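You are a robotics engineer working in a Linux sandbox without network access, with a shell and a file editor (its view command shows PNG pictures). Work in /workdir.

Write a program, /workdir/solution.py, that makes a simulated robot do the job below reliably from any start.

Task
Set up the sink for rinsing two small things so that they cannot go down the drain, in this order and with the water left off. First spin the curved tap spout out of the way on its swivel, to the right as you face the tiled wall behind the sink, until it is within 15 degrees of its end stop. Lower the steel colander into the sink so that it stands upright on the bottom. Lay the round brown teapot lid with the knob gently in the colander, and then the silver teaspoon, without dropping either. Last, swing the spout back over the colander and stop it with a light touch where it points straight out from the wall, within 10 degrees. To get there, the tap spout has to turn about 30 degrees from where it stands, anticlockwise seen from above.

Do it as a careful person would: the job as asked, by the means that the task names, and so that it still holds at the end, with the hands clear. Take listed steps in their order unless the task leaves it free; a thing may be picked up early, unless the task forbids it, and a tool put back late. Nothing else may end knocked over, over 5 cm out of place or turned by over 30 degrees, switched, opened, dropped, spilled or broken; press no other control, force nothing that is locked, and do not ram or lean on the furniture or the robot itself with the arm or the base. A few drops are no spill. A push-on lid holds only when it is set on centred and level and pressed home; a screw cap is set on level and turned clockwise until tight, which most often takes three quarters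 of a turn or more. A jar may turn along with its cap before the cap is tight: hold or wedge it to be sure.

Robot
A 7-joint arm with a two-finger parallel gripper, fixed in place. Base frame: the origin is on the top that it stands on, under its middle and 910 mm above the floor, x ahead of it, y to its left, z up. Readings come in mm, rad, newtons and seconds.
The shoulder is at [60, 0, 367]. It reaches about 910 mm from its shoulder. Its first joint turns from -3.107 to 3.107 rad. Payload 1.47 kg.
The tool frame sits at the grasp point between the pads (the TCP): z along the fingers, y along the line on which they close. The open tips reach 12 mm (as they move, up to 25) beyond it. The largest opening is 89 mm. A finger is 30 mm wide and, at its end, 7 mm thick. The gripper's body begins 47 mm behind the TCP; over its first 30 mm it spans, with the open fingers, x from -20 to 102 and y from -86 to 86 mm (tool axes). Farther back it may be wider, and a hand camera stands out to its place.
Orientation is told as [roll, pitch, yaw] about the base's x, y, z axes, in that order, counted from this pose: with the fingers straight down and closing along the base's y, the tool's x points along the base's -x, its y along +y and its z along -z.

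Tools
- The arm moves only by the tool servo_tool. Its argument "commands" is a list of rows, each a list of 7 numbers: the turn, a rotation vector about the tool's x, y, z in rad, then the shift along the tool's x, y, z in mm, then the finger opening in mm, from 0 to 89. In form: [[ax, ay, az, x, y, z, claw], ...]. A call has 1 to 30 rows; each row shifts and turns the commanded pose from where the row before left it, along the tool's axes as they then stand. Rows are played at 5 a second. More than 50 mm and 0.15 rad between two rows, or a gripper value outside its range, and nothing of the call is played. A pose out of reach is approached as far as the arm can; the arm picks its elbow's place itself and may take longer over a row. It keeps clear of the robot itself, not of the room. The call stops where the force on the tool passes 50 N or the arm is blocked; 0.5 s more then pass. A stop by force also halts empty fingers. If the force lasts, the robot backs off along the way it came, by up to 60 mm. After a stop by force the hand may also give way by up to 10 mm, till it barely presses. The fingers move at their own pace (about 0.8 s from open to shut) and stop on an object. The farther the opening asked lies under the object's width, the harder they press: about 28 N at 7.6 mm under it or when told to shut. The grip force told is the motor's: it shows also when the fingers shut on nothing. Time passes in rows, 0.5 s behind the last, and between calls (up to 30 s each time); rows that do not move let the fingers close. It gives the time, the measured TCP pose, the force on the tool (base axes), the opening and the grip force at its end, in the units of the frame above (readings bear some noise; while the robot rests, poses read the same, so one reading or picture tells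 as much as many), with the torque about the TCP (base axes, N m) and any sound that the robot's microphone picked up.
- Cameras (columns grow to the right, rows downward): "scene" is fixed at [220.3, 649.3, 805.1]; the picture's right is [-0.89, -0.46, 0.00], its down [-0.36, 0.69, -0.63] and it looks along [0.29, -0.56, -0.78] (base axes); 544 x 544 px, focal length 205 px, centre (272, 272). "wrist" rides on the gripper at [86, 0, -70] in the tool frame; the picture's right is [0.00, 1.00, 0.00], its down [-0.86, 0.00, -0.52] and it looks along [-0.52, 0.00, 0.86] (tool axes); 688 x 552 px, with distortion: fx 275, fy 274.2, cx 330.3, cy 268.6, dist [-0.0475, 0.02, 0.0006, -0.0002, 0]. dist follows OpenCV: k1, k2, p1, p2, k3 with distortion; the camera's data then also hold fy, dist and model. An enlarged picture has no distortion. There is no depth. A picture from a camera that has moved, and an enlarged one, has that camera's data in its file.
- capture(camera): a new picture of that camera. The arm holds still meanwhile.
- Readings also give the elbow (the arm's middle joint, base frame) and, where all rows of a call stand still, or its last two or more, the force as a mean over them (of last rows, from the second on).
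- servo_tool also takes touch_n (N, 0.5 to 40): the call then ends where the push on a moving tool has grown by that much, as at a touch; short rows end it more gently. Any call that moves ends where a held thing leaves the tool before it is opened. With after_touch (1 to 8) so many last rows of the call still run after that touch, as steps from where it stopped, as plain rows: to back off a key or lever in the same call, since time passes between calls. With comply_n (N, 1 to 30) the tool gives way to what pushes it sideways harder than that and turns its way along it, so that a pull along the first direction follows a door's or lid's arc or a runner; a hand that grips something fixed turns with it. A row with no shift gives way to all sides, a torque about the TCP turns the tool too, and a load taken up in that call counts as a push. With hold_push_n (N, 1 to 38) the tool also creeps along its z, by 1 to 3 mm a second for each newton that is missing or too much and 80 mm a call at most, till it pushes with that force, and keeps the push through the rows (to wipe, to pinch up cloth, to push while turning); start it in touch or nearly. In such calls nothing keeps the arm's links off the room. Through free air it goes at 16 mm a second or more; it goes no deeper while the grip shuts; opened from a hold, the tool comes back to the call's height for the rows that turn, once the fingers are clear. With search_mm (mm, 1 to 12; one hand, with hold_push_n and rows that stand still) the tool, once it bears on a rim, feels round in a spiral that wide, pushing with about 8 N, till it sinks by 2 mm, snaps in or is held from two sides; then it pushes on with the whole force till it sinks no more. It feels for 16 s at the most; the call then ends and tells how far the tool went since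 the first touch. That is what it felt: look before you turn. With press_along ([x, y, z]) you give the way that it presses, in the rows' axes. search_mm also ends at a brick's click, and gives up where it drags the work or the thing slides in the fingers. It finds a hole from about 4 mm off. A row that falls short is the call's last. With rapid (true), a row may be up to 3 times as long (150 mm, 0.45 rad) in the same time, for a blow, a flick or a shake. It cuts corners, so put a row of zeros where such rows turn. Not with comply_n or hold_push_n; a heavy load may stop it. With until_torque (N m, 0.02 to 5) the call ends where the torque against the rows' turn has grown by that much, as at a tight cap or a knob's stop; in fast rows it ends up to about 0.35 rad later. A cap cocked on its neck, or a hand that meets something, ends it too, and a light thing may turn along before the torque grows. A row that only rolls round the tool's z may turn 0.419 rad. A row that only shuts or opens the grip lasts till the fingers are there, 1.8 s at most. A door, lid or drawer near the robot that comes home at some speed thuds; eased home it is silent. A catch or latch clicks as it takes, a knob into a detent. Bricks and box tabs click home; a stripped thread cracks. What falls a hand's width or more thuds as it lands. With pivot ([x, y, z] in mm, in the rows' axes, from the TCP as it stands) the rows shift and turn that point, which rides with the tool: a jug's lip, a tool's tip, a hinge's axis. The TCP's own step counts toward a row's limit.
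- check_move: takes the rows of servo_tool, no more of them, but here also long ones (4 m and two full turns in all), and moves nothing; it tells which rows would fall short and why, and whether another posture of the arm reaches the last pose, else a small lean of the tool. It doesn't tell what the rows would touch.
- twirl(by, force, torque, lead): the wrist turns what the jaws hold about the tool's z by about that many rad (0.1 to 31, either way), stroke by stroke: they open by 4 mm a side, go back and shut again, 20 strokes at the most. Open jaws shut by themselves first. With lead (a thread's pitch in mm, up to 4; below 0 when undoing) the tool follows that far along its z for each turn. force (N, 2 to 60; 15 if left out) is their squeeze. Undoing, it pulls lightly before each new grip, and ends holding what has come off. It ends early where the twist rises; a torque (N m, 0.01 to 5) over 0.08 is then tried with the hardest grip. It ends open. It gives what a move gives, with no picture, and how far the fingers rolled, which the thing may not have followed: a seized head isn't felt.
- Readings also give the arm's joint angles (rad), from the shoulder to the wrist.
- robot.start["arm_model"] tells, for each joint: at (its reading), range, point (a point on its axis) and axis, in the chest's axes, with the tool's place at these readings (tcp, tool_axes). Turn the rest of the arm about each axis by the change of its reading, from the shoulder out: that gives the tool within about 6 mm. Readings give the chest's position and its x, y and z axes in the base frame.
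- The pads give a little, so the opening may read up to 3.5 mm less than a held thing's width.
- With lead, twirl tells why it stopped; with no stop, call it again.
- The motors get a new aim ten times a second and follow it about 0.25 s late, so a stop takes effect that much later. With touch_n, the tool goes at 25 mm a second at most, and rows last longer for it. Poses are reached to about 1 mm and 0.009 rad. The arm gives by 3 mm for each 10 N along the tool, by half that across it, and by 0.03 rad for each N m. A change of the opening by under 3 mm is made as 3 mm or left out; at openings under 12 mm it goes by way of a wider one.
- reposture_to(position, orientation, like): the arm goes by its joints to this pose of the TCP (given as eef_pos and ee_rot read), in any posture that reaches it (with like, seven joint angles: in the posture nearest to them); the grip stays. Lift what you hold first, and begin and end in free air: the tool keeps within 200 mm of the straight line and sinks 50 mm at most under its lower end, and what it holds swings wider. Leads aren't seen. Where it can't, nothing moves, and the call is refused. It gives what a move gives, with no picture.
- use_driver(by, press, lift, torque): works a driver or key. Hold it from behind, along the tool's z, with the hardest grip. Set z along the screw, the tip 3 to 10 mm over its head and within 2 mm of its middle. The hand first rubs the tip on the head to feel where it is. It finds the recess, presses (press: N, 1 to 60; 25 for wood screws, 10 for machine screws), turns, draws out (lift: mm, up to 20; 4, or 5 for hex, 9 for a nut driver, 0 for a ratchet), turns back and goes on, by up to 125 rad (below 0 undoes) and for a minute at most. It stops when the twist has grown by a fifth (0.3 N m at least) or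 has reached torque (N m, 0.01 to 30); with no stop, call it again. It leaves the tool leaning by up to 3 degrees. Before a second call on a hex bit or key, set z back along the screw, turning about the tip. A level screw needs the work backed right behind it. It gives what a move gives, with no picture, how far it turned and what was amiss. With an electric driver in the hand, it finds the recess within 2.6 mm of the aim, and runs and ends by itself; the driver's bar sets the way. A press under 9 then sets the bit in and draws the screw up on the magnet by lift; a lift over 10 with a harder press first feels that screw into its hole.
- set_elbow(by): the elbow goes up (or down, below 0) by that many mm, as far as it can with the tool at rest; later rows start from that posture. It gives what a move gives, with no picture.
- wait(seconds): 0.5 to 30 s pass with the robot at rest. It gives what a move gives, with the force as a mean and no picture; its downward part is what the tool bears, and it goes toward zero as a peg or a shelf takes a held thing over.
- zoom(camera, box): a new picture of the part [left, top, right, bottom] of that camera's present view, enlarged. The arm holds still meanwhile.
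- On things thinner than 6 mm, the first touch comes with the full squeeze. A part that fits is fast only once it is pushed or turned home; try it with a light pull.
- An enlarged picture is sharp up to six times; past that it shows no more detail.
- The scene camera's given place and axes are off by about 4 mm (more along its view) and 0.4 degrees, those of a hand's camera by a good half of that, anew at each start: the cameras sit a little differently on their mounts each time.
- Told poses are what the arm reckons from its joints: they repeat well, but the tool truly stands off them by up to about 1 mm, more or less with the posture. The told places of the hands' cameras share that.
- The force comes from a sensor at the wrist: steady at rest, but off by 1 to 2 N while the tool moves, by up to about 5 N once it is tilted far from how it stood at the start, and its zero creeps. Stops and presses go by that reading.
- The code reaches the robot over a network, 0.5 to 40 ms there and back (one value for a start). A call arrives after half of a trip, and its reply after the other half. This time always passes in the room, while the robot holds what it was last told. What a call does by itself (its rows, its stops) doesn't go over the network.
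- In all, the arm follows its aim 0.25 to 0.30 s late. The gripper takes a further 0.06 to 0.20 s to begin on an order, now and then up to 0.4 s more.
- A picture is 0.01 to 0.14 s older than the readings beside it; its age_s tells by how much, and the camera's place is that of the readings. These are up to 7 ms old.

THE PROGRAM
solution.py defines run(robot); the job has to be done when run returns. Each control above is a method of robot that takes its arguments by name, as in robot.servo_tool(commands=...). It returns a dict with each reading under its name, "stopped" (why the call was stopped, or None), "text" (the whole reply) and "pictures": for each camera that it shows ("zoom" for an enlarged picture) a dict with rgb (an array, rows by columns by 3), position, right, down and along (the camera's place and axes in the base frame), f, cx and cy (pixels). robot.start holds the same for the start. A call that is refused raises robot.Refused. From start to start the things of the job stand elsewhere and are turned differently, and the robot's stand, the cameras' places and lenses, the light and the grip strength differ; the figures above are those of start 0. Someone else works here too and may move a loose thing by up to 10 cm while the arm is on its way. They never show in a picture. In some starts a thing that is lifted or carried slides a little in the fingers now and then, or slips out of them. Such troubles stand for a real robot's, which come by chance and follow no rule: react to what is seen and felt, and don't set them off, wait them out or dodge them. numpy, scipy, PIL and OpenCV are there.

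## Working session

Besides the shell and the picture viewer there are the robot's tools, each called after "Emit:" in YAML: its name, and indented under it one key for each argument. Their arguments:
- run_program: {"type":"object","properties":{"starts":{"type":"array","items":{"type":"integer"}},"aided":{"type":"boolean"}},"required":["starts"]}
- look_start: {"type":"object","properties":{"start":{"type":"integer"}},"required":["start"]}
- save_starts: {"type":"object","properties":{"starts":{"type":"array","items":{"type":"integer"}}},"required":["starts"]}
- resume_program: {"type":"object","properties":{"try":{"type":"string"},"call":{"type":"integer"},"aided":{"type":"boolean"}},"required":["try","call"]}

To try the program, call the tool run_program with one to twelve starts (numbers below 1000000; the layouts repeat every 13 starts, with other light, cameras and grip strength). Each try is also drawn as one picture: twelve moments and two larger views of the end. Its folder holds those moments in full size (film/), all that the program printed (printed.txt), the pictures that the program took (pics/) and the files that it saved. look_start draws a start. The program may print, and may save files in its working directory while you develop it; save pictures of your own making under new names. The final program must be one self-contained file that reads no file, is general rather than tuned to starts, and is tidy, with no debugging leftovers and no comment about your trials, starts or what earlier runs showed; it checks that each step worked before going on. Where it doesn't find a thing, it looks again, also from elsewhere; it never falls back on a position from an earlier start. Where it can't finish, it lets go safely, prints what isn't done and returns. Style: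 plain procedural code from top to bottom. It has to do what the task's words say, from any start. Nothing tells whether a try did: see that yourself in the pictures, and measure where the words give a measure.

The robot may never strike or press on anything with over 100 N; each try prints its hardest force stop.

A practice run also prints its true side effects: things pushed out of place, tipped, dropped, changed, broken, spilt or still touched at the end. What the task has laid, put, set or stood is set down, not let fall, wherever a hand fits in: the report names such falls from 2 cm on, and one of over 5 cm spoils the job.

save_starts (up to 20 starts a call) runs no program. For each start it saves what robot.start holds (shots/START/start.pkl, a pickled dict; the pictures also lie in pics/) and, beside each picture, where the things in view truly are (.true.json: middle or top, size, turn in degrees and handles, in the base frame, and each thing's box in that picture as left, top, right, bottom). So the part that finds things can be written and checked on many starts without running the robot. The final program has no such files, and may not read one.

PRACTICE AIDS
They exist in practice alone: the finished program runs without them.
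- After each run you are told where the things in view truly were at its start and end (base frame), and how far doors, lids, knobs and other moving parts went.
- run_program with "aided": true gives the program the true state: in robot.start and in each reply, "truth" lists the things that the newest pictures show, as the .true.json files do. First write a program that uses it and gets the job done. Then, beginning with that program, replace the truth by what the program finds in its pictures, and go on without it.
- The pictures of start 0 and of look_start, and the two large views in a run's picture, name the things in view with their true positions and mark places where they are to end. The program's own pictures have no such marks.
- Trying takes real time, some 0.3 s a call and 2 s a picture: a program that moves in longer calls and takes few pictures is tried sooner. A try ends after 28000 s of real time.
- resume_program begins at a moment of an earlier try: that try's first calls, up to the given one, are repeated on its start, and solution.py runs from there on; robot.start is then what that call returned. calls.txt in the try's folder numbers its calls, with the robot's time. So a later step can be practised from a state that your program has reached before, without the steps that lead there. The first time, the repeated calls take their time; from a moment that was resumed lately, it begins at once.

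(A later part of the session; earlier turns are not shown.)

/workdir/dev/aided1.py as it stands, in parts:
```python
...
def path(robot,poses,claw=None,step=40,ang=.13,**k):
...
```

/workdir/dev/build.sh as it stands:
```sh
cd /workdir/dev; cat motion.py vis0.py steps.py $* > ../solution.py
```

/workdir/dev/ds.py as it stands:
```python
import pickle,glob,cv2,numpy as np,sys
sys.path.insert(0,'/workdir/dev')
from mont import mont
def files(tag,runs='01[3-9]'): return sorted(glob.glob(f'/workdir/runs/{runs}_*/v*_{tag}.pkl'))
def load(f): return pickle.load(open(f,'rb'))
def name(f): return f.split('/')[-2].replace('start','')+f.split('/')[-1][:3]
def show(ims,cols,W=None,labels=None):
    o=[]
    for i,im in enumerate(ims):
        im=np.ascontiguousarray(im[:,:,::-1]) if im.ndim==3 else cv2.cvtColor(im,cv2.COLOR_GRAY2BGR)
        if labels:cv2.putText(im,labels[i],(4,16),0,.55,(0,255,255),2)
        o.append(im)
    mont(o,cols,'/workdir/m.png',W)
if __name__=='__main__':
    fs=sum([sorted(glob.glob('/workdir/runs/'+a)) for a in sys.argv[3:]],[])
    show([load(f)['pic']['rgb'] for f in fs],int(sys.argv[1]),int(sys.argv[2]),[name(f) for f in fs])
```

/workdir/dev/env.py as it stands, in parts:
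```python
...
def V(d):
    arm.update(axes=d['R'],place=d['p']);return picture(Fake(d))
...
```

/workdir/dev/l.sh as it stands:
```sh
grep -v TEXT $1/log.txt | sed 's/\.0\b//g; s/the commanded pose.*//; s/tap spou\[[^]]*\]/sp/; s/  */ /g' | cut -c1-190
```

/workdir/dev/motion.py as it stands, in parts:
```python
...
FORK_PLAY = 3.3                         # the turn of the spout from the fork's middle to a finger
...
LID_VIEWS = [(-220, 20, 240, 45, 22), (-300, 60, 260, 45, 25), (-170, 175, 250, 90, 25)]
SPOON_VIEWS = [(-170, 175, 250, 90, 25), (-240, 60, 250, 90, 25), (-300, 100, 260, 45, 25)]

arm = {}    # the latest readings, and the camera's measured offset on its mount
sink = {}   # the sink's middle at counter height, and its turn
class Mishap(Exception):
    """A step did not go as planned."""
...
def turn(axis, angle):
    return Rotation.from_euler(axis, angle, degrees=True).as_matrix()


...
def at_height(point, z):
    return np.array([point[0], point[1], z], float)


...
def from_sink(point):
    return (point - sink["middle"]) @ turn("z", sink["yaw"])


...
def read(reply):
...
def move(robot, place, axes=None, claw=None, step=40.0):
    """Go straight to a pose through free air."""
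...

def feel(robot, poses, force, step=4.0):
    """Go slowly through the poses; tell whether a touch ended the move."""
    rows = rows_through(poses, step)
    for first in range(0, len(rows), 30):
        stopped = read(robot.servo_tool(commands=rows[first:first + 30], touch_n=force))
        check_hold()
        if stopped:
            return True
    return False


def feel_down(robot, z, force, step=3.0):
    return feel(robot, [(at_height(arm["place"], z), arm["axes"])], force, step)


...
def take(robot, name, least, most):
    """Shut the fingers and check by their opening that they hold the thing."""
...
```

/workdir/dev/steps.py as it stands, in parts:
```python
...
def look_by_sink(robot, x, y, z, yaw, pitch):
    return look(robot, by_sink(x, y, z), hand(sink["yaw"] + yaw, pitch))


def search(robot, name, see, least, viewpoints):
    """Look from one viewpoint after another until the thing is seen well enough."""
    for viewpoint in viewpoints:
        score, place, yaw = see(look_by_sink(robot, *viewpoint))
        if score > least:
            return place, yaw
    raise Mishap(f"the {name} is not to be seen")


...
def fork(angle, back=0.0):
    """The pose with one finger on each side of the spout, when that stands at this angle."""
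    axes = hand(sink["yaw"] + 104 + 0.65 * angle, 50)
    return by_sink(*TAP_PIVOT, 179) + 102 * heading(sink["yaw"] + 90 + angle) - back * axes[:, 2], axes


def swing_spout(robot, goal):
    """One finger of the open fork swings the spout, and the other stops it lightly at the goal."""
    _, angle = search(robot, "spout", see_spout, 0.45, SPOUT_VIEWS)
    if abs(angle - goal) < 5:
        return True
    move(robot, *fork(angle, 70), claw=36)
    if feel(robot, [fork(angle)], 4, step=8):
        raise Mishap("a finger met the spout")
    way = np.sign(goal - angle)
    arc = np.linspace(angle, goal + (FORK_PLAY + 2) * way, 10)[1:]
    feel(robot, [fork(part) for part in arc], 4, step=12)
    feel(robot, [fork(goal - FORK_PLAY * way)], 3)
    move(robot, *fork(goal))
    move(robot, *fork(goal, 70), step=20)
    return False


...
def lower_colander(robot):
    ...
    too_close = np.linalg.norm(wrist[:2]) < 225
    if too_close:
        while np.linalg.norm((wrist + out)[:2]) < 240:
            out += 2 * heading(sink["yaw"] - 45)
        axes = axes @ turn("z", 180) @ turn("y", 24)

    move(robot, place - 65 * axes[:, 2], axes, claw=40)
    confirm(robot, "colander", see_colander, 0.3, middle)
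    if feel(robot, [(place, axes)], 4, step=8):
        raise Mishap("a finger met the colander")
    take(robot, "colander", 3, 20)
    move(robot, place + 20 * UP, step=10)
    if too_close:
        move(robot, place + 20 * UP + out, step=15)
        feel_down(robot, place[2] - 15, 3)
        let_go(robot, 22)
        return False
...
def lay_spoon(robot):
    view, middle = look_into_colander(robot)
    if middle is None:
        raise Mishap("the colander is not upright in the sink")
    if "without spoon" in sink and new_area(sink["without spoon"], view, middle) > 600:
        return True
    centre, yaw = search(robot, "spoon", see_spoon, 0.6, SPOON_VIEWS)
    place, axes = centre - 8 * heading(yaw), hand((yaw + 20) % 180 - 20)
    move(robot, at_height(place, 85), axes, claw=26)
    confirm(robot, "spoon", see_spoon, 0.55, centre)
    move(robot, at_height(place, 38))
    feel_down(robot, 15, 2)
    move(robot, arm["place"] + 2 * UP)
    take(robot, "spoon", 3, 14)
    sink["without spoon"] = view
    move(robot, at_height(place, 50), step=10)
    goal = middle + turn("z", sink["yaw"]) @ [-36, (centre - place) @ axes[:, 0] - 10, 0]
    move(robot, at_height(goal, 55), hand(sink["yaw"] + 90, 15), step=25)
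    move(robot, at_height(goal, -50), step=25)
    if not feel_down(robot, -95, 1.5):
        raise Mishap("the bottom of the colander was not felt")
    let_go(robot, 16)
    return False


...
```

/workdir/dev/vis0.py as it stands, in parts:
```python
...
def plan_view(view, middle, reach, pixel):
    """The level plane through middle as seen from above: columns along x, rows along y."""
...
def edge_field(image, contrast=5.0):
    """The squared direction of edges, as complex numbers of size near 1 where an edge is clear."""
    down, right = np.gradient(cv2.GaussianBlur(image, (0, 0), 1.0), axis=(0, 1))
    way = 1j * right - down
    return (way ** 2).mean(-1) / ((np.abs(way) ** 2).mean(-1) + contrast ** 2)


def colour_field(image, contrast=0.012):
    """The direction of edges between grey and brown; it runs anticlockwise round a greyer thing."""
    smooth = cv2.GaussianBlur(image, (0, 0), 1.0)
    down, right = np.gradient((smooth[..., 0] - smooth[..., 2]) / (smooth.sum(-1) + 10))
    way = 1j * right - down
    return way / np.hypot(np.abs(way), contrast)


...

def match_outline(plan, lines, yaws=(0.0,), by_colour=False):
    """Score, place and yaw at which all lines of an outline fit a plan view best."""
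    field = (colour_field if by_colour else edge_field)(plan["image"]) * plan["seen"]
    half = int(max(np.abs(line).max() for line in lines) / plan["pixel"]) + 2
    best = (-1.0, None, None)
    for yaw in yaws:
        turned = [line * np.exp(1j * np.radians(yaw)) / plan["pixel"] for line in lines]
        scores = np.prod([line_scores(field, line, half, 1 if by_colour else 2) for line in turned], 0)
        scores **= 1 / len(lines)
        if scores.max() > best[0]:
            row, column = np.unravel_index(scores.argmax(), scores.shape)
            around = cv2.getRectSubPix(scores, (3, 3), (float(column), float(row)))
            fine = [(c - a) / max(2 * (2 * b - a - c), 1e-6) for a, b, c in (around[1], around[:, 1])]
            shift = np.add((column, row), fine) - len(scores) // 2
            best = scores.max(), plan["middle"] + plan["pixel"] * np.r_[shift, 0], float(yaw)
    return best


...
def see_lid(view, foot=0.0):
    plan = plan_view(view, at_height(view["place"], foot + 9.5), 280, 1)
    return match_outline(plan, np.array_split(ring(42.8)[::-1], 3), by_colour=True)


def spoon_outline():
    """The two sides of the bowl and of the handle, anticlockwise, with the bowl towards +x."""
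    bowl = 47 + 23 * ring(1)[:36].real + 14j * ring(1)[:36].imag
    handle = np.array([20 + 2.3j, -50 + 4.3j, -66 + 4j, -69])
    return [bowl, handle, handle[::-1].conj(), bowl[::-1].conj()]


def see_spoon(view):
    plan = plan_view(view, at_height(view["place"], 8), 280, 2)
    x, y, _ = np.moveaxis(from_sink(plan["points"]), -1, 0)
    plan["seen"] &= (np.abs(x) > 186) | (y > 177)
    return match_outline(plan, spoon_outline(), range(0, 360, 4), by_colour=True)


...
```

```bash
cd /workdir; for n in 135 138 142 136; do echo == $n; sh dev/l.sh runs/016_start$n | awk '/back-search/{f=1} f' | grep -v SEE| cut -c1-150 | sed 's/ander.*//; s/: the force on.*//' ; done; echo; for d in runs/015* runs/016*; do echo $d $(sh dev/l.sh $d | grep STOP | sed 's/ servo.* t [0-9.]* / /; s/ el.*F/ F/; s/ [Tw] .*//; s/, /,/g' | tr '\n' '|'); done
```

```text
== 135
93 SNAP 20 back-search spout 55.7/ 
94 servo 3 t 134.5 [356.4, -502.3, 223.7] el 418 q [ 2.3 2.3 1.3 -1.5] F [1.4, -0.3, -0.8] w 36 
95 servo 9 t 137.9 [396.8, -536.4, 179.9] el 393 q [ 2.1 2.4 1.2 -1.5] F [1.4, -0.2, -1] w 36 
96 servo 18 t 142.3 [471.1, -493, 179.2] el 393 q [ 1.9 2. 0.5 -0.6] F [1.1, 0.5, 0.1] w 36 STOP stopped in row 16
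97 servo 2 t 143.4 [475.4, -493.5, 178.4] el 390 q [ 1.9 1.9 0.4 -0.5] F [1.1, 0.2, 0.2] w 36 
98 servo 1 t 144.1 [481, -492.2, 179.6] el 393 q [ 1.9 1.8 0.4 -0.4] F [-0.4, 0.2, 0.1] w 36.5 
99 servo 4 t 145.7 [468.5, -440.4, 223.6] el 427 q [ 2.1 1.8 0.4 -0.4] F [1.1, 0.3, -0.4] w 36 
100 servo 3 t 146.9 [365.2, -409.7, 179.3] el 408 q [ 2.5 2.5 0.9 -1.3] F [0.9, 0.3, -0.9] w 88.8 
101 SNAP 21 back-search spout 3.1/ 
== 138
93 SNAP 20 back-search spout 56.6/ 
94 servo 3 t 133.3 [355.2, -503.6, 224.6] el 411 q [ 2.3 2.3 1.3 -1.5] F [0.1, 0.2, 0.1] w 36 
95 servo 9 t 137.4 [395.5, -538.5, 179.6] el 385 q [ 2.1 2.4 1.2 -1.5] F [0.3, 0, 0] w 36 
96 servo 10 t 138.8 [402.5, -529.1, 178.9] el 386 q [ 2.1 2.4 1.1 -1.4] F [-0.1, 0.1, 0.1] w 36 STOP stopped in row 3
97 servo 20 t 140.5 [415.7, -523, 179.7] el 385 q [ 2.1 2.4 1. -1.3] F [0, 0.2, 0.1] w 36 STOP stopped in row 6
98 servo 4 t 141.9 [477.9, -495.3, 178.7] el 389 q [ 1.9 1.9 0.4 -0.4] F [0.1, -0.1, 0.1] w 36 
99 servo 4 t 143.2 [466.4, -442.2, 223.9] el 423 q [ 2.1 1.8 0.4 -0.4] F [0.4, 0, -0.1] w 36 
100 servo 3 t 144.9 [362.4, -413.2, 179.9] el 406 q [ 2.5 2.5 0.9 -1.3] F [0.2, 0, -0.1] w 88.8 
101 SNAP 21 back-search spout 5.2/ 
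== 142
94 SNAP 20 back-search spout 55.9/ 
95 servo 3 t 133.2 [357.5, -504.3, 224.9] el 417 q [ 2.3 2.3 1.3 -1.5] F [0.5, 1.4, 2.3] w 35.5 
96 servo 9 t 136.6 [398.1, -537.7, 178.3] el 394 q [ 2.1 2.4 1.2 -1.5] F [0.7, 1.4, 2.1] w 35.5 
97 servo 17 t 141.3 [480, -494.5, 180.3] el 394 q [ 1.9 1.9 0.4 -0.5] F [-0.7, 1.8, 2.1] w 35.5 STOP stopped in row 17
98 servo 1 t 142.1 [476.1, -495.6, 178.9] el 392 q [ 1.9 2. 0.4 -0.5] F [-0.8, 1.4, 2.1] w 35.5 
99 servo 1 t 142.9 [481.8, -494.5, 178.6] el 394 q [ 1.9 1.9 0.4 -0.4] F [-1, 1.5, 2.2] w 35.5 
100 servo 4 t 144.3 [469.8, -442.3, 224] el 427 q [ 2.1 1.7 0.4 -0.4] F [-0.6, 1.2, 1.9] w 35.5 
101 servo 3 t 145.4 [366.1, -411, 179.8] el 408 q [ 2.5 2.5 0.9 -1.3] F [0.2, 1.4, 2.3] w 89 
102 SNAP 21 back-search spout 2.1/ 
== 136
96 SNAP 20 back-search spout 55.2/ 
97 servo 3 t 140.3 [410.4, -504.3, 223.7] el 419 q [ 2.2 2.3 1.2 -1.5] F [1.4, -1.8, 1.1] w 36.5 
98 servo 9 t 143.6 [450.2, -539.2, 178.7] el 390 q [ 2. 2.4 1.1 -1.4] F [1.4, -1.7, 0.5] w 36.5 
99 servo 18 t 148.5 [544.1, -495, 179.3] el 363 q [1.7 1.5 0.5 0. ] F [0.4, -0.7, 0.7] w 36.5 
100 servo 4 t 149.8 [528.6, -494.7, 179.8] el 382 q [ 1.8 1.8 0.4 -0.3] F [2.3, -0.8, 1.2] w 36.5 
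101 servo 1 t 150.6 [534.3, -495.4, 179] el 376 q [ 1.7 1.7 0.4 -0.1] F [1.5, -0.4, 1.1] w 36.5 
102 servo 4 t 151.9 [522, -442.2, 223.2] el 410 q [ 1.9 1.6 0.4 -0.1] F [1.7, -1, 0.7] w 36.5 
103 servo 3 t 153.6 [418.2, -412.5, 180.1] el 408 q [ 2.4 2.4 0.8 -1.2] F [1.6, -0.9, 0.8] w 88.8 
104 SNAP 21 back-search spout -0.4/ 

runs/015_start130 40 [549.1,-326.8,-20] F [-0.4,-0.2,-2.6]|62 [495.7,-404.8,-63.6] F [-0.5,-0.3,-0.3]|78 [225,-251.6,25.4] F [-0.3,-0.3,1]|86 [436.3,-405.8,-67.8] F [0.2,-1.1,0]|98 [402.2,-530.9,179.5] F [-1.1,-1.7,0.8]|99 [410.2,-526.7,179.9] F [-1.3,-1.7,0.9]|
runs/015_start131 40 [549.2,-328.2,-22] F [-0.2,0.4,-3.6]|62 [490.3,-406.7,-65.7] F [-0.7,-0.4,0]|
runs/015_start132 41 [546,-325.1,-20.9] F [-0.2,-0.5,-2.7]|63 [492.2,-405.3,-65.2] F [-1,0.3,0.3]|79 [219.1,-221.4,24.9] F [0.4,-0.1,0.9]|86 [431.8,-407,-70.2] F [0.2,-0.3,0.2]|
runs/015_start133 42 [549.9,-328.4,-22.5] F [0.1,-0.3,-2.3]|64 [492,-408.2,-66.9] F [-0.4,-0.2,0]|82 [251.2,-224.4,25.1] F [0.5,-0.2,0.9]|89 [433.5,-410.6,-70.7] F [0.5,0,0.1]|
runs/016_start131 40 [549,-329.2,-20.5] F [-0.3,-0.1,-3]|62 [492.7,-406.8,-64.5] F [-0.7,-0.3,-0.3]|78 [299.8,-202.3,25.3] F [0,-0.1,0.6]|87 [433.1,-426.1,-68.3] F [0.5,0.7,0.1]|
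runs/016_start134 40 [548.6,-326.5,-21.5] F [-0.5,-0.5,-2.6]|62 [492.9,-405.9,-66.4] F [-0.5,-0.3,-0.1]|79 [219.1,-221,25.1] F [-0.2,0.1,0.3]|87 [433,-407.2,-71.1] F [0.1,-0.6,-0.2]|
runs/016_start135 39 [549.6,-325.7,-20.2] F [-0.1,0.2,-1.7]|61 [495,-403.4,-62.5] F [-1.1,0.1,-0.3]|76 [242.3,-281.5,25] F [0.1,0.2,0.4]|84 [434.2,-405.3,-71.8] F [0.3,0.1,0.2]|96 [471.1,-493,179.2] F [1.1,0.5,0.1]|
runs/016_start136 40 [603.3,-327.4,-21.1] F [0.3,0,-2.6]|62 [548.1,-406.2,-65.1] F [-0.8,-0.1,0]|80 [278.3,-247.8,25.1] F [0.2,-0.4,1]|87 [489.7,-424.2,-70.5] F [1.4,0.7,0.9]|
runs/016_start137 38 [550.5,-327.6,-20.2] F [0.2,-0.1,-2.8]|60 [495.2,-405.2,-64.4] F [-0.6,-0.5,-0.1]|76 [228,-239.3,31.2] F [0.3,-0.1,0.4]|83 [435.8,-424.7,-70] F [0.3,-0.1,0]|
runs/016_start138 40 [547.6,-327.5,-20] F [-0.2,-0.2,-2.2]|62 [490.2,-407.1,-65.6] F [-0.2,0.4,0]|77 [230.8,-246.3,25.3] F [0,0.1,1.2]|84 [431.3,-408.4,-71.6] F [0,-0.2,0.1]|96 [402.5,-529.1,178.9] F [-0.1,0.1,0.1]|97 [415.7,-523,179.7] F [0,0.2,0.1]|
runs/016_start139 41 [548.9,-327.4,-20.2] F [0.1,0.3,-2.6]|63 [494,-406.1,-62.8] F [-0.5,-0.3,-0.4]|
runs/016_start140 16 [399.6,-536.7,179.3] F [0,-0.5,-0.2]|40 [550.1,-328.4,-22] F [-0.3,-0.5,-3.2]|62 [492.4,-408.3,-65.4] F [-1.3,-0.4,-0.3]|80 [310.5,-185.4,25] F [0,-0.7,0.9]|88 [434.1,-427.2,-70.1] F [0.1,0.6,0.3]|
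runs/016_start141 41 [551,-327.7,-21.7] F [-0.2,-0.5,-3]|63 [494.7,-407.2,-64.7] F [-0.8,0.3,-0.6]|79 [229.6,-237.2,25.3] F [-0.4,0.3,0.7]|86 [434.7,-408.9,-71.5] F [0.4,0.2,0.5]|
runs/016_start142 40 [549.6,-327.4,-20.6] F [-1,0.3,-2.9]|62 [493.4,-406.1,-66.2] F [-0.6,0.3,-1.1]|78 [241.8,-258.8,25.2] F [0.1,0.3,0.4]|85 [436.1,-422.6,-70.6] F [0,0.6,0.4]|97 [480,-494.5,180.3] F [-0.7,1.8,2.1]|
runs/016_start143 39 [545.8,-326.9,-21.7] F [0,-0.8,-2.3]|61 [492.5,-406.6,-64] F [-0.7,-0.4,-0.6]|76 [223.5,-253.3,25] F [0.2,-0.1,0.4]|83 [431.7,-409.8,-69.3] F [0.2,-0.1,-0.6]|
runs/016_start144 39 [550,-325.9,-21] F [-0.4,-0.4,-2.7]|61 [495.9,-403.7,-62.5] F [-1,-0.2,0]|78 [300.7,-199.8,25.2] F [0,-0.2,0.4]|86 [435.1,-421.4,-71] F [-0.6,0.4,0]|98 [475.4,-493.5,178.8] F [-0.9,0.5,-0.3]|
```

```bash
cd /workdir; cat > dev/env2.py <<'E'
from env import *
def ANY(f):
    d=load(f)
    if 'offset' in d:
        arm['camera offset']=d['offset'];sink.update(d['sink']);return d,V(d)
    run=os.path.dirname(f);off,(s,m,y)=load(run+'/off4.pkl');arm['camera offset']=off;sink.update(middle=m,yaw=y);return d,V(d)
E
cat > dev/t31.py <<'E'
from env2 import *
import env,env2
G=env.__dict__
def mk(fn,contrast):
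    def colour_field(image):
        smooth=cv2.GaussianBlur(image,(0,0),1.0)
        down,right=np.gradient(fn(smooth))
        way=1j*right-down
        return way/np.hypot(np.abs(way),contrast)
    return colour_field
def a(s):return (s[...,0]-s[...,2])/(s.sum(-1)+10)
def b(s):
    t=s.sum(-1);return (s[...,0]-s[...,2])/np.percentile(t,70)
def c(s):
    t=s.sum(-1);return (s[...,0]-s[...,2])/np.sqrt((t+10)*np.percentile(t,70))
def e(s):
    l=(s/255)**2.2;x=np.maximum(l[...,0]-l[...,2],0)**(1/2.2);return .3*x/np.percentile(x,70)
variants={'a':mk(a,.012),'b':mk(b,.012),'c':mk(c,.012),'e':mk(e,.012)}
fs=files('spoon')+files('spoonhover')+[f for f in files('spoon-search') if '139' not in f or 'v16' in f]+files('spoon-confirm')
res={k:[] for k in variants}
for f in fs:
    d,v=ANY(f);o=d['all']['teaspoon'];cen=np.array(o['centre'],float);cen[2]=8
    plan=plan_view(v,at_height(v['place'],8),280,2)
    x,y,_=np.moveaxis(from_sink(plan['points']),-1,0);plan['seen']&=(np.abs(x)>186)|(y>177)
    q=(plan['points']-cen)@turn('z',o['yaw'])
    neg=dict(plan,seen=plan['seen']&~((np.abs(q[...,0])<80)&(np.abs(q[...,1])<22)))
    line=name(f)+f.split('_')[-1][:-4].ljust(14)
    for k,cf in variants.items():
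        G['colour_field']=cf
        s,p,yw=match_outline(plan,spoon_outline(),o['yaw']//4*4+np.arange(-12,13,4),by_colour=True)
        n=match_outline(neg,spoon_outline(),range(0,360,8),by_colour=True)[0]
        er=(p-cen)@turn('z',o['yaw']);res[k].append([s,n,er[0],er[1],yw-o['yaw']])
        line+=f' | {k} {s:.2f} {n:.2f}'
    if res['a'][-1][0]<.75:print(line,flush=True)
for k,r in res.items():
    r=np.array(r);print(k,len(r),'pos',np.sort(r[:,0])[:4].round(2).tolist(),r[:,0].mean().round(2),'neg',np.sort(r[:,1])[-4:].round(2).tolist(),r[:,2:].mean(0),r[:,2:].std(0),np.abs(r[:,2:]).max(0))
E
cd dev; time python3 t31.py
```

```text
Traceback (most recent call last):
  File "/workdir/dev/t31.py", line 22, in <module>
    d,v=ANY(f);o=d['all']['teaspoon'];cen=np.array(o['centre'],float);cen[2]=8
        ~~~^^^
  File "/workdir/dev/env2.py", line 5, in ANY
    arm['camera offset']=d['offset'];sink.update(d['sink']);return d,V(d)
                                                                     ~^^^
  File "/workdir/dev/env.py", line 11, in V
    arm.update(axes=d['R'],place=d['p']);return picture(Fake(d))
                                                ~~~~~~~^^^^^^^^^
  File "<string>", line 8, in picture
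ValueError: matmul: Input operand 1 does not have enough dimensions (has 0, gufunc core with signature (n?,k),(k,m?)->(n?,m?) requires 1)

real	0m0.502s
user	0m0.572s
sys	0m0.075s
```

```bash
cd /workdir/dev; sed -i "s/if 'offset' in d:/if 'sink' in d and np.ndim(d.get('offset'))==1 and int(f.split('\/')[-2][:3])>=15:/" env2.py; time python3 t31.py
```

```text
014_101v26spoon          | a 0.74 0.41 | b 0.53 0.36 | c 0.63 0.39 | e 0.43 0.41
014_109v26spoon          | a 0.67 0.51 | b 0.85 0.43 | c 0.82 0.49 | e 0.88 0.42
014_110v26spoon          | a 0.72 0.47 | b 0.75 0.32 | c 0.78 0.38 | e 0.66 0.42
014_105v27spoonhover     | a 0.72 0.47 | b 0.74 0.34 | c 0.73 0.39 | e 0.81 0.51
014_109v28spoonhover     | a 0.75 0.53 | b 0.80 0.43 | c 0.80 0.52 | e 0.76 0.46
016_139v16spoon-search   | a 0.57 0.46 | b 0.61 0.33 | c 0.56 0.41 | e 0.75 0.37
016_144v16spoon-search   | a 0.66 0.50 | b 0.82 0.35 | c 0.78 0.43 | e 0.78 0.37
016_131v17spoon-confirm  | a 0.65 0.47 | b 0.71 0.36 | c 0.70 0.37 | e 0.73 0.45
016_144v17spoon-confirm  | a 0.64 0.48 | b 0.72 0.36 | c 0.66 0.45 | e 0.73 0.42
a 53 pos [0.57, 0.64, 0.65, 0.66] 0.81 neg [0.58, 0.62, 0.65, 0.66] [ 2.5 -0.4  0.1] [15.2  3.7  1.9] [111.6  24.1   5. ]
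b 53 pos [0.53, 0.61, 0.65, 0.69] 0.82 neg [0.44, 0.44, 0.44, 0.46] [ 0.3 -0.1 -0.3] [1.5 1.7 1.3] [5.5 9.7 4. ]
c 53 pos [0.56, 0.63, 0.66, 0.7] 0.84 neg [0.51, 0.52, 0.52, 0.56] [ 0.7  0.  -0.1] [1.7 1.7 1.6] [5.7 9.8 4. ]
e 53 pos [0.43, 0.51, 0.52, 0.55] 0.73 neg [0.52, 0.52, 0.52, 0.55] [ 0.9 -0.8 -0. ] [13.   4.1  1.9] [86.7 27.4  4. ]
real	3m10.719s
user	3m10.536s
sys	0m0.087s
```

```bash
cd /workdir/dev; cat > t32.py <<'E'
from env2 import *
import env
from multiprocessing import Pool
cv2.setNumThreads(1)
G=env.__dict__
def mk(fn,contrast):
    def colour_field(image):
        smooth=cv2.GaussianBlur(image,(0,0),1.0)
        down,right=np.gradient(fn(smooth))
        way=1j*right-down
        return way/np.hypot(np.abs(way),contrast)
    return colour_field
def N(x,p=75):return x/np.percentile(x,p)
def a(s):return N((s[...,0]-s[...,2])/(s.sum(-1)+10))
def b(s):return N(s[...,0]-s[...,2])
def e(s):
    l=(s/255)**2.2;return N(np.maximum(l[...,0]-l[...,2],0)**(1/2.2))
variants={'b':mk(b,.05),'b2':mk(b,.08),'max_ab':mk(lambda s:np.maximum(a(s),b(s)),.05),'max_ae':mk(lambda s:np.maximum(a(s),e(s)),.05),
 'b+e':mk(lambda s:(b(s)+e(s))/2,.05),'a+e':mk(lambda s:(a(s)+e(s))/2,.05),'a*e':mk(lambda s:(a(s)*e(s)),.07)}
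fs=files('spoon')+files('spoonhover')+[f for f in files('spoon-search') if '139' not in f or 'v16' in f]+files('spoon-confirm')
def job(f):
    d,v=ANY(f);o=d['all']['teaspoon'];cen=np.array(o['centre'],float);cen[2]=8
    plan=plan_view(v,at_height(v['place'],8),280,2)
    x,y,_=np.moveaxis(from_sink(plan['points']),-1,0);plan['seen']&=(np.abs(x)>186)|(y>177)
    q=(plan['points']-cen)@turn('z',o['yaw'])
    neg=dict(plan,seen=plan['seen']&~((np.abs(q[...,0])<80)&(np.abs(q[...,1])<22)))
    out=[]
    for k,cf in variants.items():
        fl=cf(plan['image']);G['colour_field']=lambda im:fl
        s,p,yw=match_outline(plan,spoon_outline(),o['yaw']//4*4+np.arange(-8,9,4),by_colour=True)
        n=match_outline(neg,spoon_outline(),range(0,360,12),by_colour=True)[0]
        er=(p-cen)@turn('z',o['yaw']);out.append([s,n,er[0],er[1],yw-o['yaw']])
    return out
with Pool(2) as P:R=np.array(P.map(job,fs))
for f,r in zip(fs,R):
    if r[:,0].min()<.62 or np.abs(r[0,2:4]).max()>4:print(name(f)+f.split('_')[-1][:-4].ljust(14),r[:,0].round(2).tolist(),r[0,2:])
for i,k in enumerate(variants):
    r=R[:,i];print(k,len(r),'pos',np.sort(r[:,0])[:4].round(2).tolist(),r[:,0].mean().round(2),'neg',np.sort(r[:,1])[-4:].round(2).tolist(),r[:,2:].mean(0),r[:,2:].std(0),np.abs(r[:,2:]).max(0))
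E
time python3 t32.py
```

```text
014_101v26spoon          [0.58, 0.51, 0.79, 0.78, 0.48, 0.69, 0.62] [-0.9 -0.2  0. ]
014_101v27spoonhover     [0.76, 0.67, 0.84, 0.81, 0.62, 0.79, 0.77] [1.4 1.  0. ]
014_109v27spoonhover     [0.88, 0.8, 0.85, 0.85, 0.82, 0.87, 0.87] [-5.4  9.7  4. ]
016_139v16spoon-search   [0.65, 0.57, 0.62, 0.81, 0.75, 0.67, 0.58] [-2.4 -1.1 -1. ]
016_140v16spoon-search   [0.72, 0.63, 0.83, 0.82, 0.58, 0.77, 0.74] [-0.9 -1.1  0. ]
016_140v17spoon-confirm  [0.67, 0.56, 0.82, 0.65, 0.51, 0.72, 0.7] [-2.6  0.2  0. ]
b 53 pos [0.58, 0.65, 0.67, 0.72] 0.87 neg [0.51, 0.51, 0.52, 0.52] [ 0.4 -0.1 -0.3] [1.6 1.7 1.3] [5.4 9.7 4. ]
b2 53 pos [0.51, 0.56, 0.57, 0.63] 0.78 neg [0.42, 0.42, 0.42, 0.45] [ 0.4 -0.1 -0.3] [1.4 1.7 1.3] [5.6 9.6 4. ]
max_ab 53 pos [0.62, 0.65, 0.69, 0.7] 0.85 neg [0.63, 0.63, 0.66, 0.67] [0.4 0.  0.4] [2.1 1.7 1.9] [6.2 9.9 4. ]
max_ae 53 pos [0.65, 0.71, 0.74, 0.77] 0.84 neg [0.63, 0.63, 0.66, 0.67] [ 0.1 -0.1  0.1] [1.9 1.7 1.8] [ 6.2 10.   4. ]
b+e 53 pos [0.48, 0.51, 0.58, 0.62] 0.81 neg [0.49, 0.49, 0.49, 0.51] [-0.6 -0.1 -0.2] [2.4 1.7 1.3] [9.9 9.5 4. ]
a+e 53 pos [0.67, 0.69, 0.7, 0.7] 0.85 neg [0.56, 0.57, 0.58, 0.58] [ 0.6  0.  -0.1] [1.5 1.7 1.6] [5.7 9.9 4. ]
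a*e 53 pos [0.58, 0.62, 0.66, 0.67] 0.85 neg [0.43, 0.43, 0.45, 0.51] [ 0.7  0.  -0.2] [1.6 1.7 1.4] [5.6 9.8 4. ]
real	2m7.363s
user	4m0.170s
sys	0m0.141s
```

```bash
cd /workdir/dev; python3 - <<'E'
s=open('t32.py').read()
i=s.index('variants=');j=s.index('fs=files')
s=s[:i]+'''def mean(*fs):return lambda im:sum(f(im) for f in fs)/len(fs)
def br(s):return (s[...,0]-s[...,2])/(s.sum(-1)+10)
def sq(s):return (s[...,0]**2-s[...,2]**2)/np.percentile(s[...,0]**2-s[...,2]**2,75)
variants={'Fa+Fb':mean(mk(a,.05),mk(b,.05)),'Fa+Fe':mean(mk(a,.05),mk(e,.05)),'Fabe':mean(mk(a,.04),mk(b,.04),mk(e,.04)),
 'a+b':mk(lambda s:(a(s)+b(s))/2,.05),'a+b+e':mk(lambda s:(a(s)+b(s)+e(s))/3,.05),'a+sq':mk(lambda s:(a(s)+sq(s))/2,.06),'a*e5':mk(lambda s:(a(s)*e(s)),.05)}
'''+s[j:]
open('t33.py','w').write(s)
E
time python3 t33.py
```

```text
014_101v26spoon          [0.69, 0.54, 0.58, 0.74, 0.65, 0.67, 0.66] [-0.5  1.1  4. ]
014_109v27spoonhover     [0.87, 0.74, 0.82, 0.89, 0.88, 0.86, 0.91] [-5.8  9.8  4. ]
016_139v16spoon-search   [0.52, 0.53, 0.6, 0.59, 0.67, 0.71, 0.65] [4.6 0.7 3. ]
016_140v16spoon-search   [0.77, 0.57, 0.65, 0.81, 0.75, 0.74, 0.8] [ 0.1 -0.2  4. ]
016_131v17spoon-confirm  [0.68, 0.6, 0.68, 0.72, 0.72, 0.71, 0.74] [ 3.9  1.9 -1. ]
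016_140v17spoon-confirm  [0.75, 0.54, 0.61, 0.8, 0.71, 0.69, 0.77] [1.7 0.1 0. ]
016_144v17spoon-confirm  [0.64, 0.59, 0.68, 0.66, 0.72, 0.69, 0.72] [ 2.5  1.3 -1. ]
Fa+Fb 53 pos [0.52, 0.64, 0.68, 0.69] 0.85 neg [0.51, 0.52, 0.53, 0.54] [0.6 0.1 0.1] [1.7 1.7 1.7] [5.8 9.8 4. ]
Fa+Fe 53 pos [0.53, 0.54, 0.54, 0.57] 0.74 neg [0.47, 0.48, 0.49, 0.49] [ 0.  -0.1 -0. ] [1.5 1.7 1.5] [5.3 9.4 4. ]
Fabe 53 pos [0.58, 0.6, 0.61, 0.65] 0.81 neg [0.5, 0.51, 0.53, 0.54] [ 0.  -0.1 -0.2] [1.4 1.7 1.4] [5.2 9.4 4. ]
a+b 53 pos [0.59, 0.66, 0.72, 0.74] 0.87 neg [0.57, 0.58, 0.6, 0.6] [0.8 0.1 0.1] [1.7 1.7 1.7] [5.7 9.9 4. ]
a+b+e 53 pos [0.65, 0.67, 0.71, 0.72] 0.86 neg [0.53, 0.53, 0.54, 0.55] [ 0.6 -0.  -0.1] [1.5 1.7 1.6] [5.6 9.8 4. ]
a+sq 53 pos [0.67, 0.69, 0.69, 0.71] 0.85 neg [0.49, 0.49, 0.53, 0.53] [ 0.7 -0.  -0.1] [1.6 1.7 1.6] [5.7 9.9 4. ]
a*e5 53 pos [0.65, 0.66, 0.72, 0.74] 0.89 neg [0.5, 0.52, 0.53, 0.56] [ 0.9  0.  -0.1] [1.5 1.7 1.6] [5.4 9.8 4. ]
real	2m12.597s
user	4m9.270s
sys	0m0.149s
```

```bash
cd /workdir/dev; python3 - <<'E'
def sub(fn,a,b):
    s=open(fn).read();assert s.count(a)==1,(fn,a,s.count(a));open(fn,'w').write(s.replace(a,b))
sub('motion.py','''def feel(robot, poses, force, step=4.0):
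    """Go slowly through the poses; tell whether a touch ended the move."""''','''def glide(robot, poses, force, step):
    """Go slowly through the poses; tell whether a rise of the force ended the move."""''')
sub('motion.py','''def feel_down(robot, z, force, step=3.0):
    return feel(robot, [(at_height(arm["place"], z), arm["axes"])], force, step)
''','''def feel(robot, place, axes, force, step):
    """Go slowly to a pose; tell whether something was touched. The force reading is noisy
    in motion, so a touch counts only when it comes again at the same place."""
    touch = np.full(3, np.inf)
    while glide(robot, [(place, axes)], force, step):
        if np.linalg.norm(arm["place"] - touch) < 2:
            return True
        touch = arm["place"]
    return False


def feel_down(robot, z, force):
    return feel(robot, at_height(arm["place"], z), arm["axes"], force, step=3)
''')
sub('motion.py','SPOON_VIEWS = [(-170, 175, 250, 90, 25), (-240, 60, 250, 90, 25), (-300, 100, 260, 45, 25)]',
 'SPOON_VIEWS = [(-170, 175, 250, 90, 25), (-70, 205, 230, 90, 25), (-240, 60, 250, 90, 25), (-300, 100, 260, 45, 25)]')
sub('steps.py','if feel(robot, [fork(angle)], 4, step=8):','if feel(robot, *fork(angle), 4, step=8):')
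sub('steps.py','''    feel(robot, [fork(part) for part in arc], 4, step=12)
    feel(robot, [fork(goal - FORK_PLAY * way)], 3)
''','''    if glide(robot, [fork(part) for part in arc], 9, step=12):
        raise Mishap("the spout met with resistance")
    glide(robot, [fork(goal - FORK_PLAY * way)], 5, step=4)
''')
sub('steps.py','if feel(robot, [(place, axes)], 4, step=8):','if feel(robot, place, axes, 4, step=8):')
sub('steps.py','''    """Look from one viewpoint after another until the thing is seen well enough."""
    for viewpoint in viewpoints:
        score, place, yaw = see(look_by_sink(robot, *viewpoint))
        if score > least:
            return place, yaw
    raise Mishap(f"the {name} is not to be seen")
''','''    """Look from one viewpoint after another until the thing is seen clearly; take the best sighting."""
    sightings = []
    for viewpoint in viewpoints:
        sightings.append(see(look_by_sink(robot, *viewpoint)))
        if sightings[-1][0] > least + 0.12:
            break
    score, place, yaw = max(sightings, key=lambda sighting: sighting[0])
    if score < least:
        raise Mishap(f"the {name} is not to be seen")
    return place, yaw
''')
sub('steps.py','see_spout, 0.45,','see_spout, 0.4,')
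sub('steps.py','see_spoon, 0.6,','see_spoon, 0.56,')
sub('steps.py','see_spoon, 0.55,','see_spoon, 0.5,')
sub('steps.py','take(robot, "spoon", 3, 14)','take(robot, "spoon", 4, 12)')
sub('vis0.py','''def colour_field(image, contrast=0.012):
    """The direction of edges between grey and brown; it runs anticlockwise round a greyer thing."""
    smooth = cv2.GaussianBlur(image, (0, 0), 1.0)
    down, right = np.gradient((smooth[..., 0] - smooth[..., 2]) / (smooth.sum(-1) + 10))
    way = 1j * right - down
    return way / np.hypot(np.abs(way), contrast)
''','''def brownness(image):
    return (image[..., 0] - image[..., 2]) / (image.sum(-1) + 10)


def woodiness(image):
    """High on the wooden counter and low on steel. One part stands up to shade, the other to glare."""
    parts = brownness(image), image[..., 0] ** 2 - image[..., 2] ** 2
    return 0.1 * sum(part / max(np.percentile(part, 75), 0.01) for part in parts)


def colour_field(image, tint, contrast=0.012):
    """The direction of a tint's edges; it runs anticlockwise round a thing with less of the tint."""
    down, right = np.gradient(tint(cv2.GaussianBlur(image, (0, 0), 1.0)))
    way = 1j * right - down
    return way / np.hypot(np.abs(way), contrast)
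''')
sub('vis0.py','yaws=(0.0,), by_colour=False):','yaws=(0.0,), tint=None):')
sub('vis0.py','field = (colour_field if by_colour else edge_field)(plan["image"]) * plan["seen"]','field = (colour_field(plan["image"], tint) if tint else edge_field(plan["image"])) * plan["seen"]')
sub('vis0.py','1 if by_colour else 2','1 if tint else 2')
sub('vis0.py','3), by_colour=True)','3), tint=brownness)')
sub('vis0.py','range(0, 360, 4), by_colour=True)','range(0, 360, 4), tint=woodiness)')
E
sed -n 1,200p sum.py; cd ..; sh dev/build.sh hook.py; python3 -c "import solution"
```

```text
import sys,glob,re,numpy as np
for r in sorted(sum([glob.glob('/workdir/runs/'+a+'_*') for a in sys.argv[1:]],[])):
    L=open(r+'/log.txt').read().split('\n');o=[]
    for l in L:
        if 'RECOVER' in l:o.append('!')
        m=re.search(r'SEE (?:see_|new_)(\w+) (\S+)',l)
        if m:o.append(m[1][:3]+(m[2][1:] if m[2].startswith('0.') else m[2]))
    print(r.split('/')[-1],' '.join(o))
```

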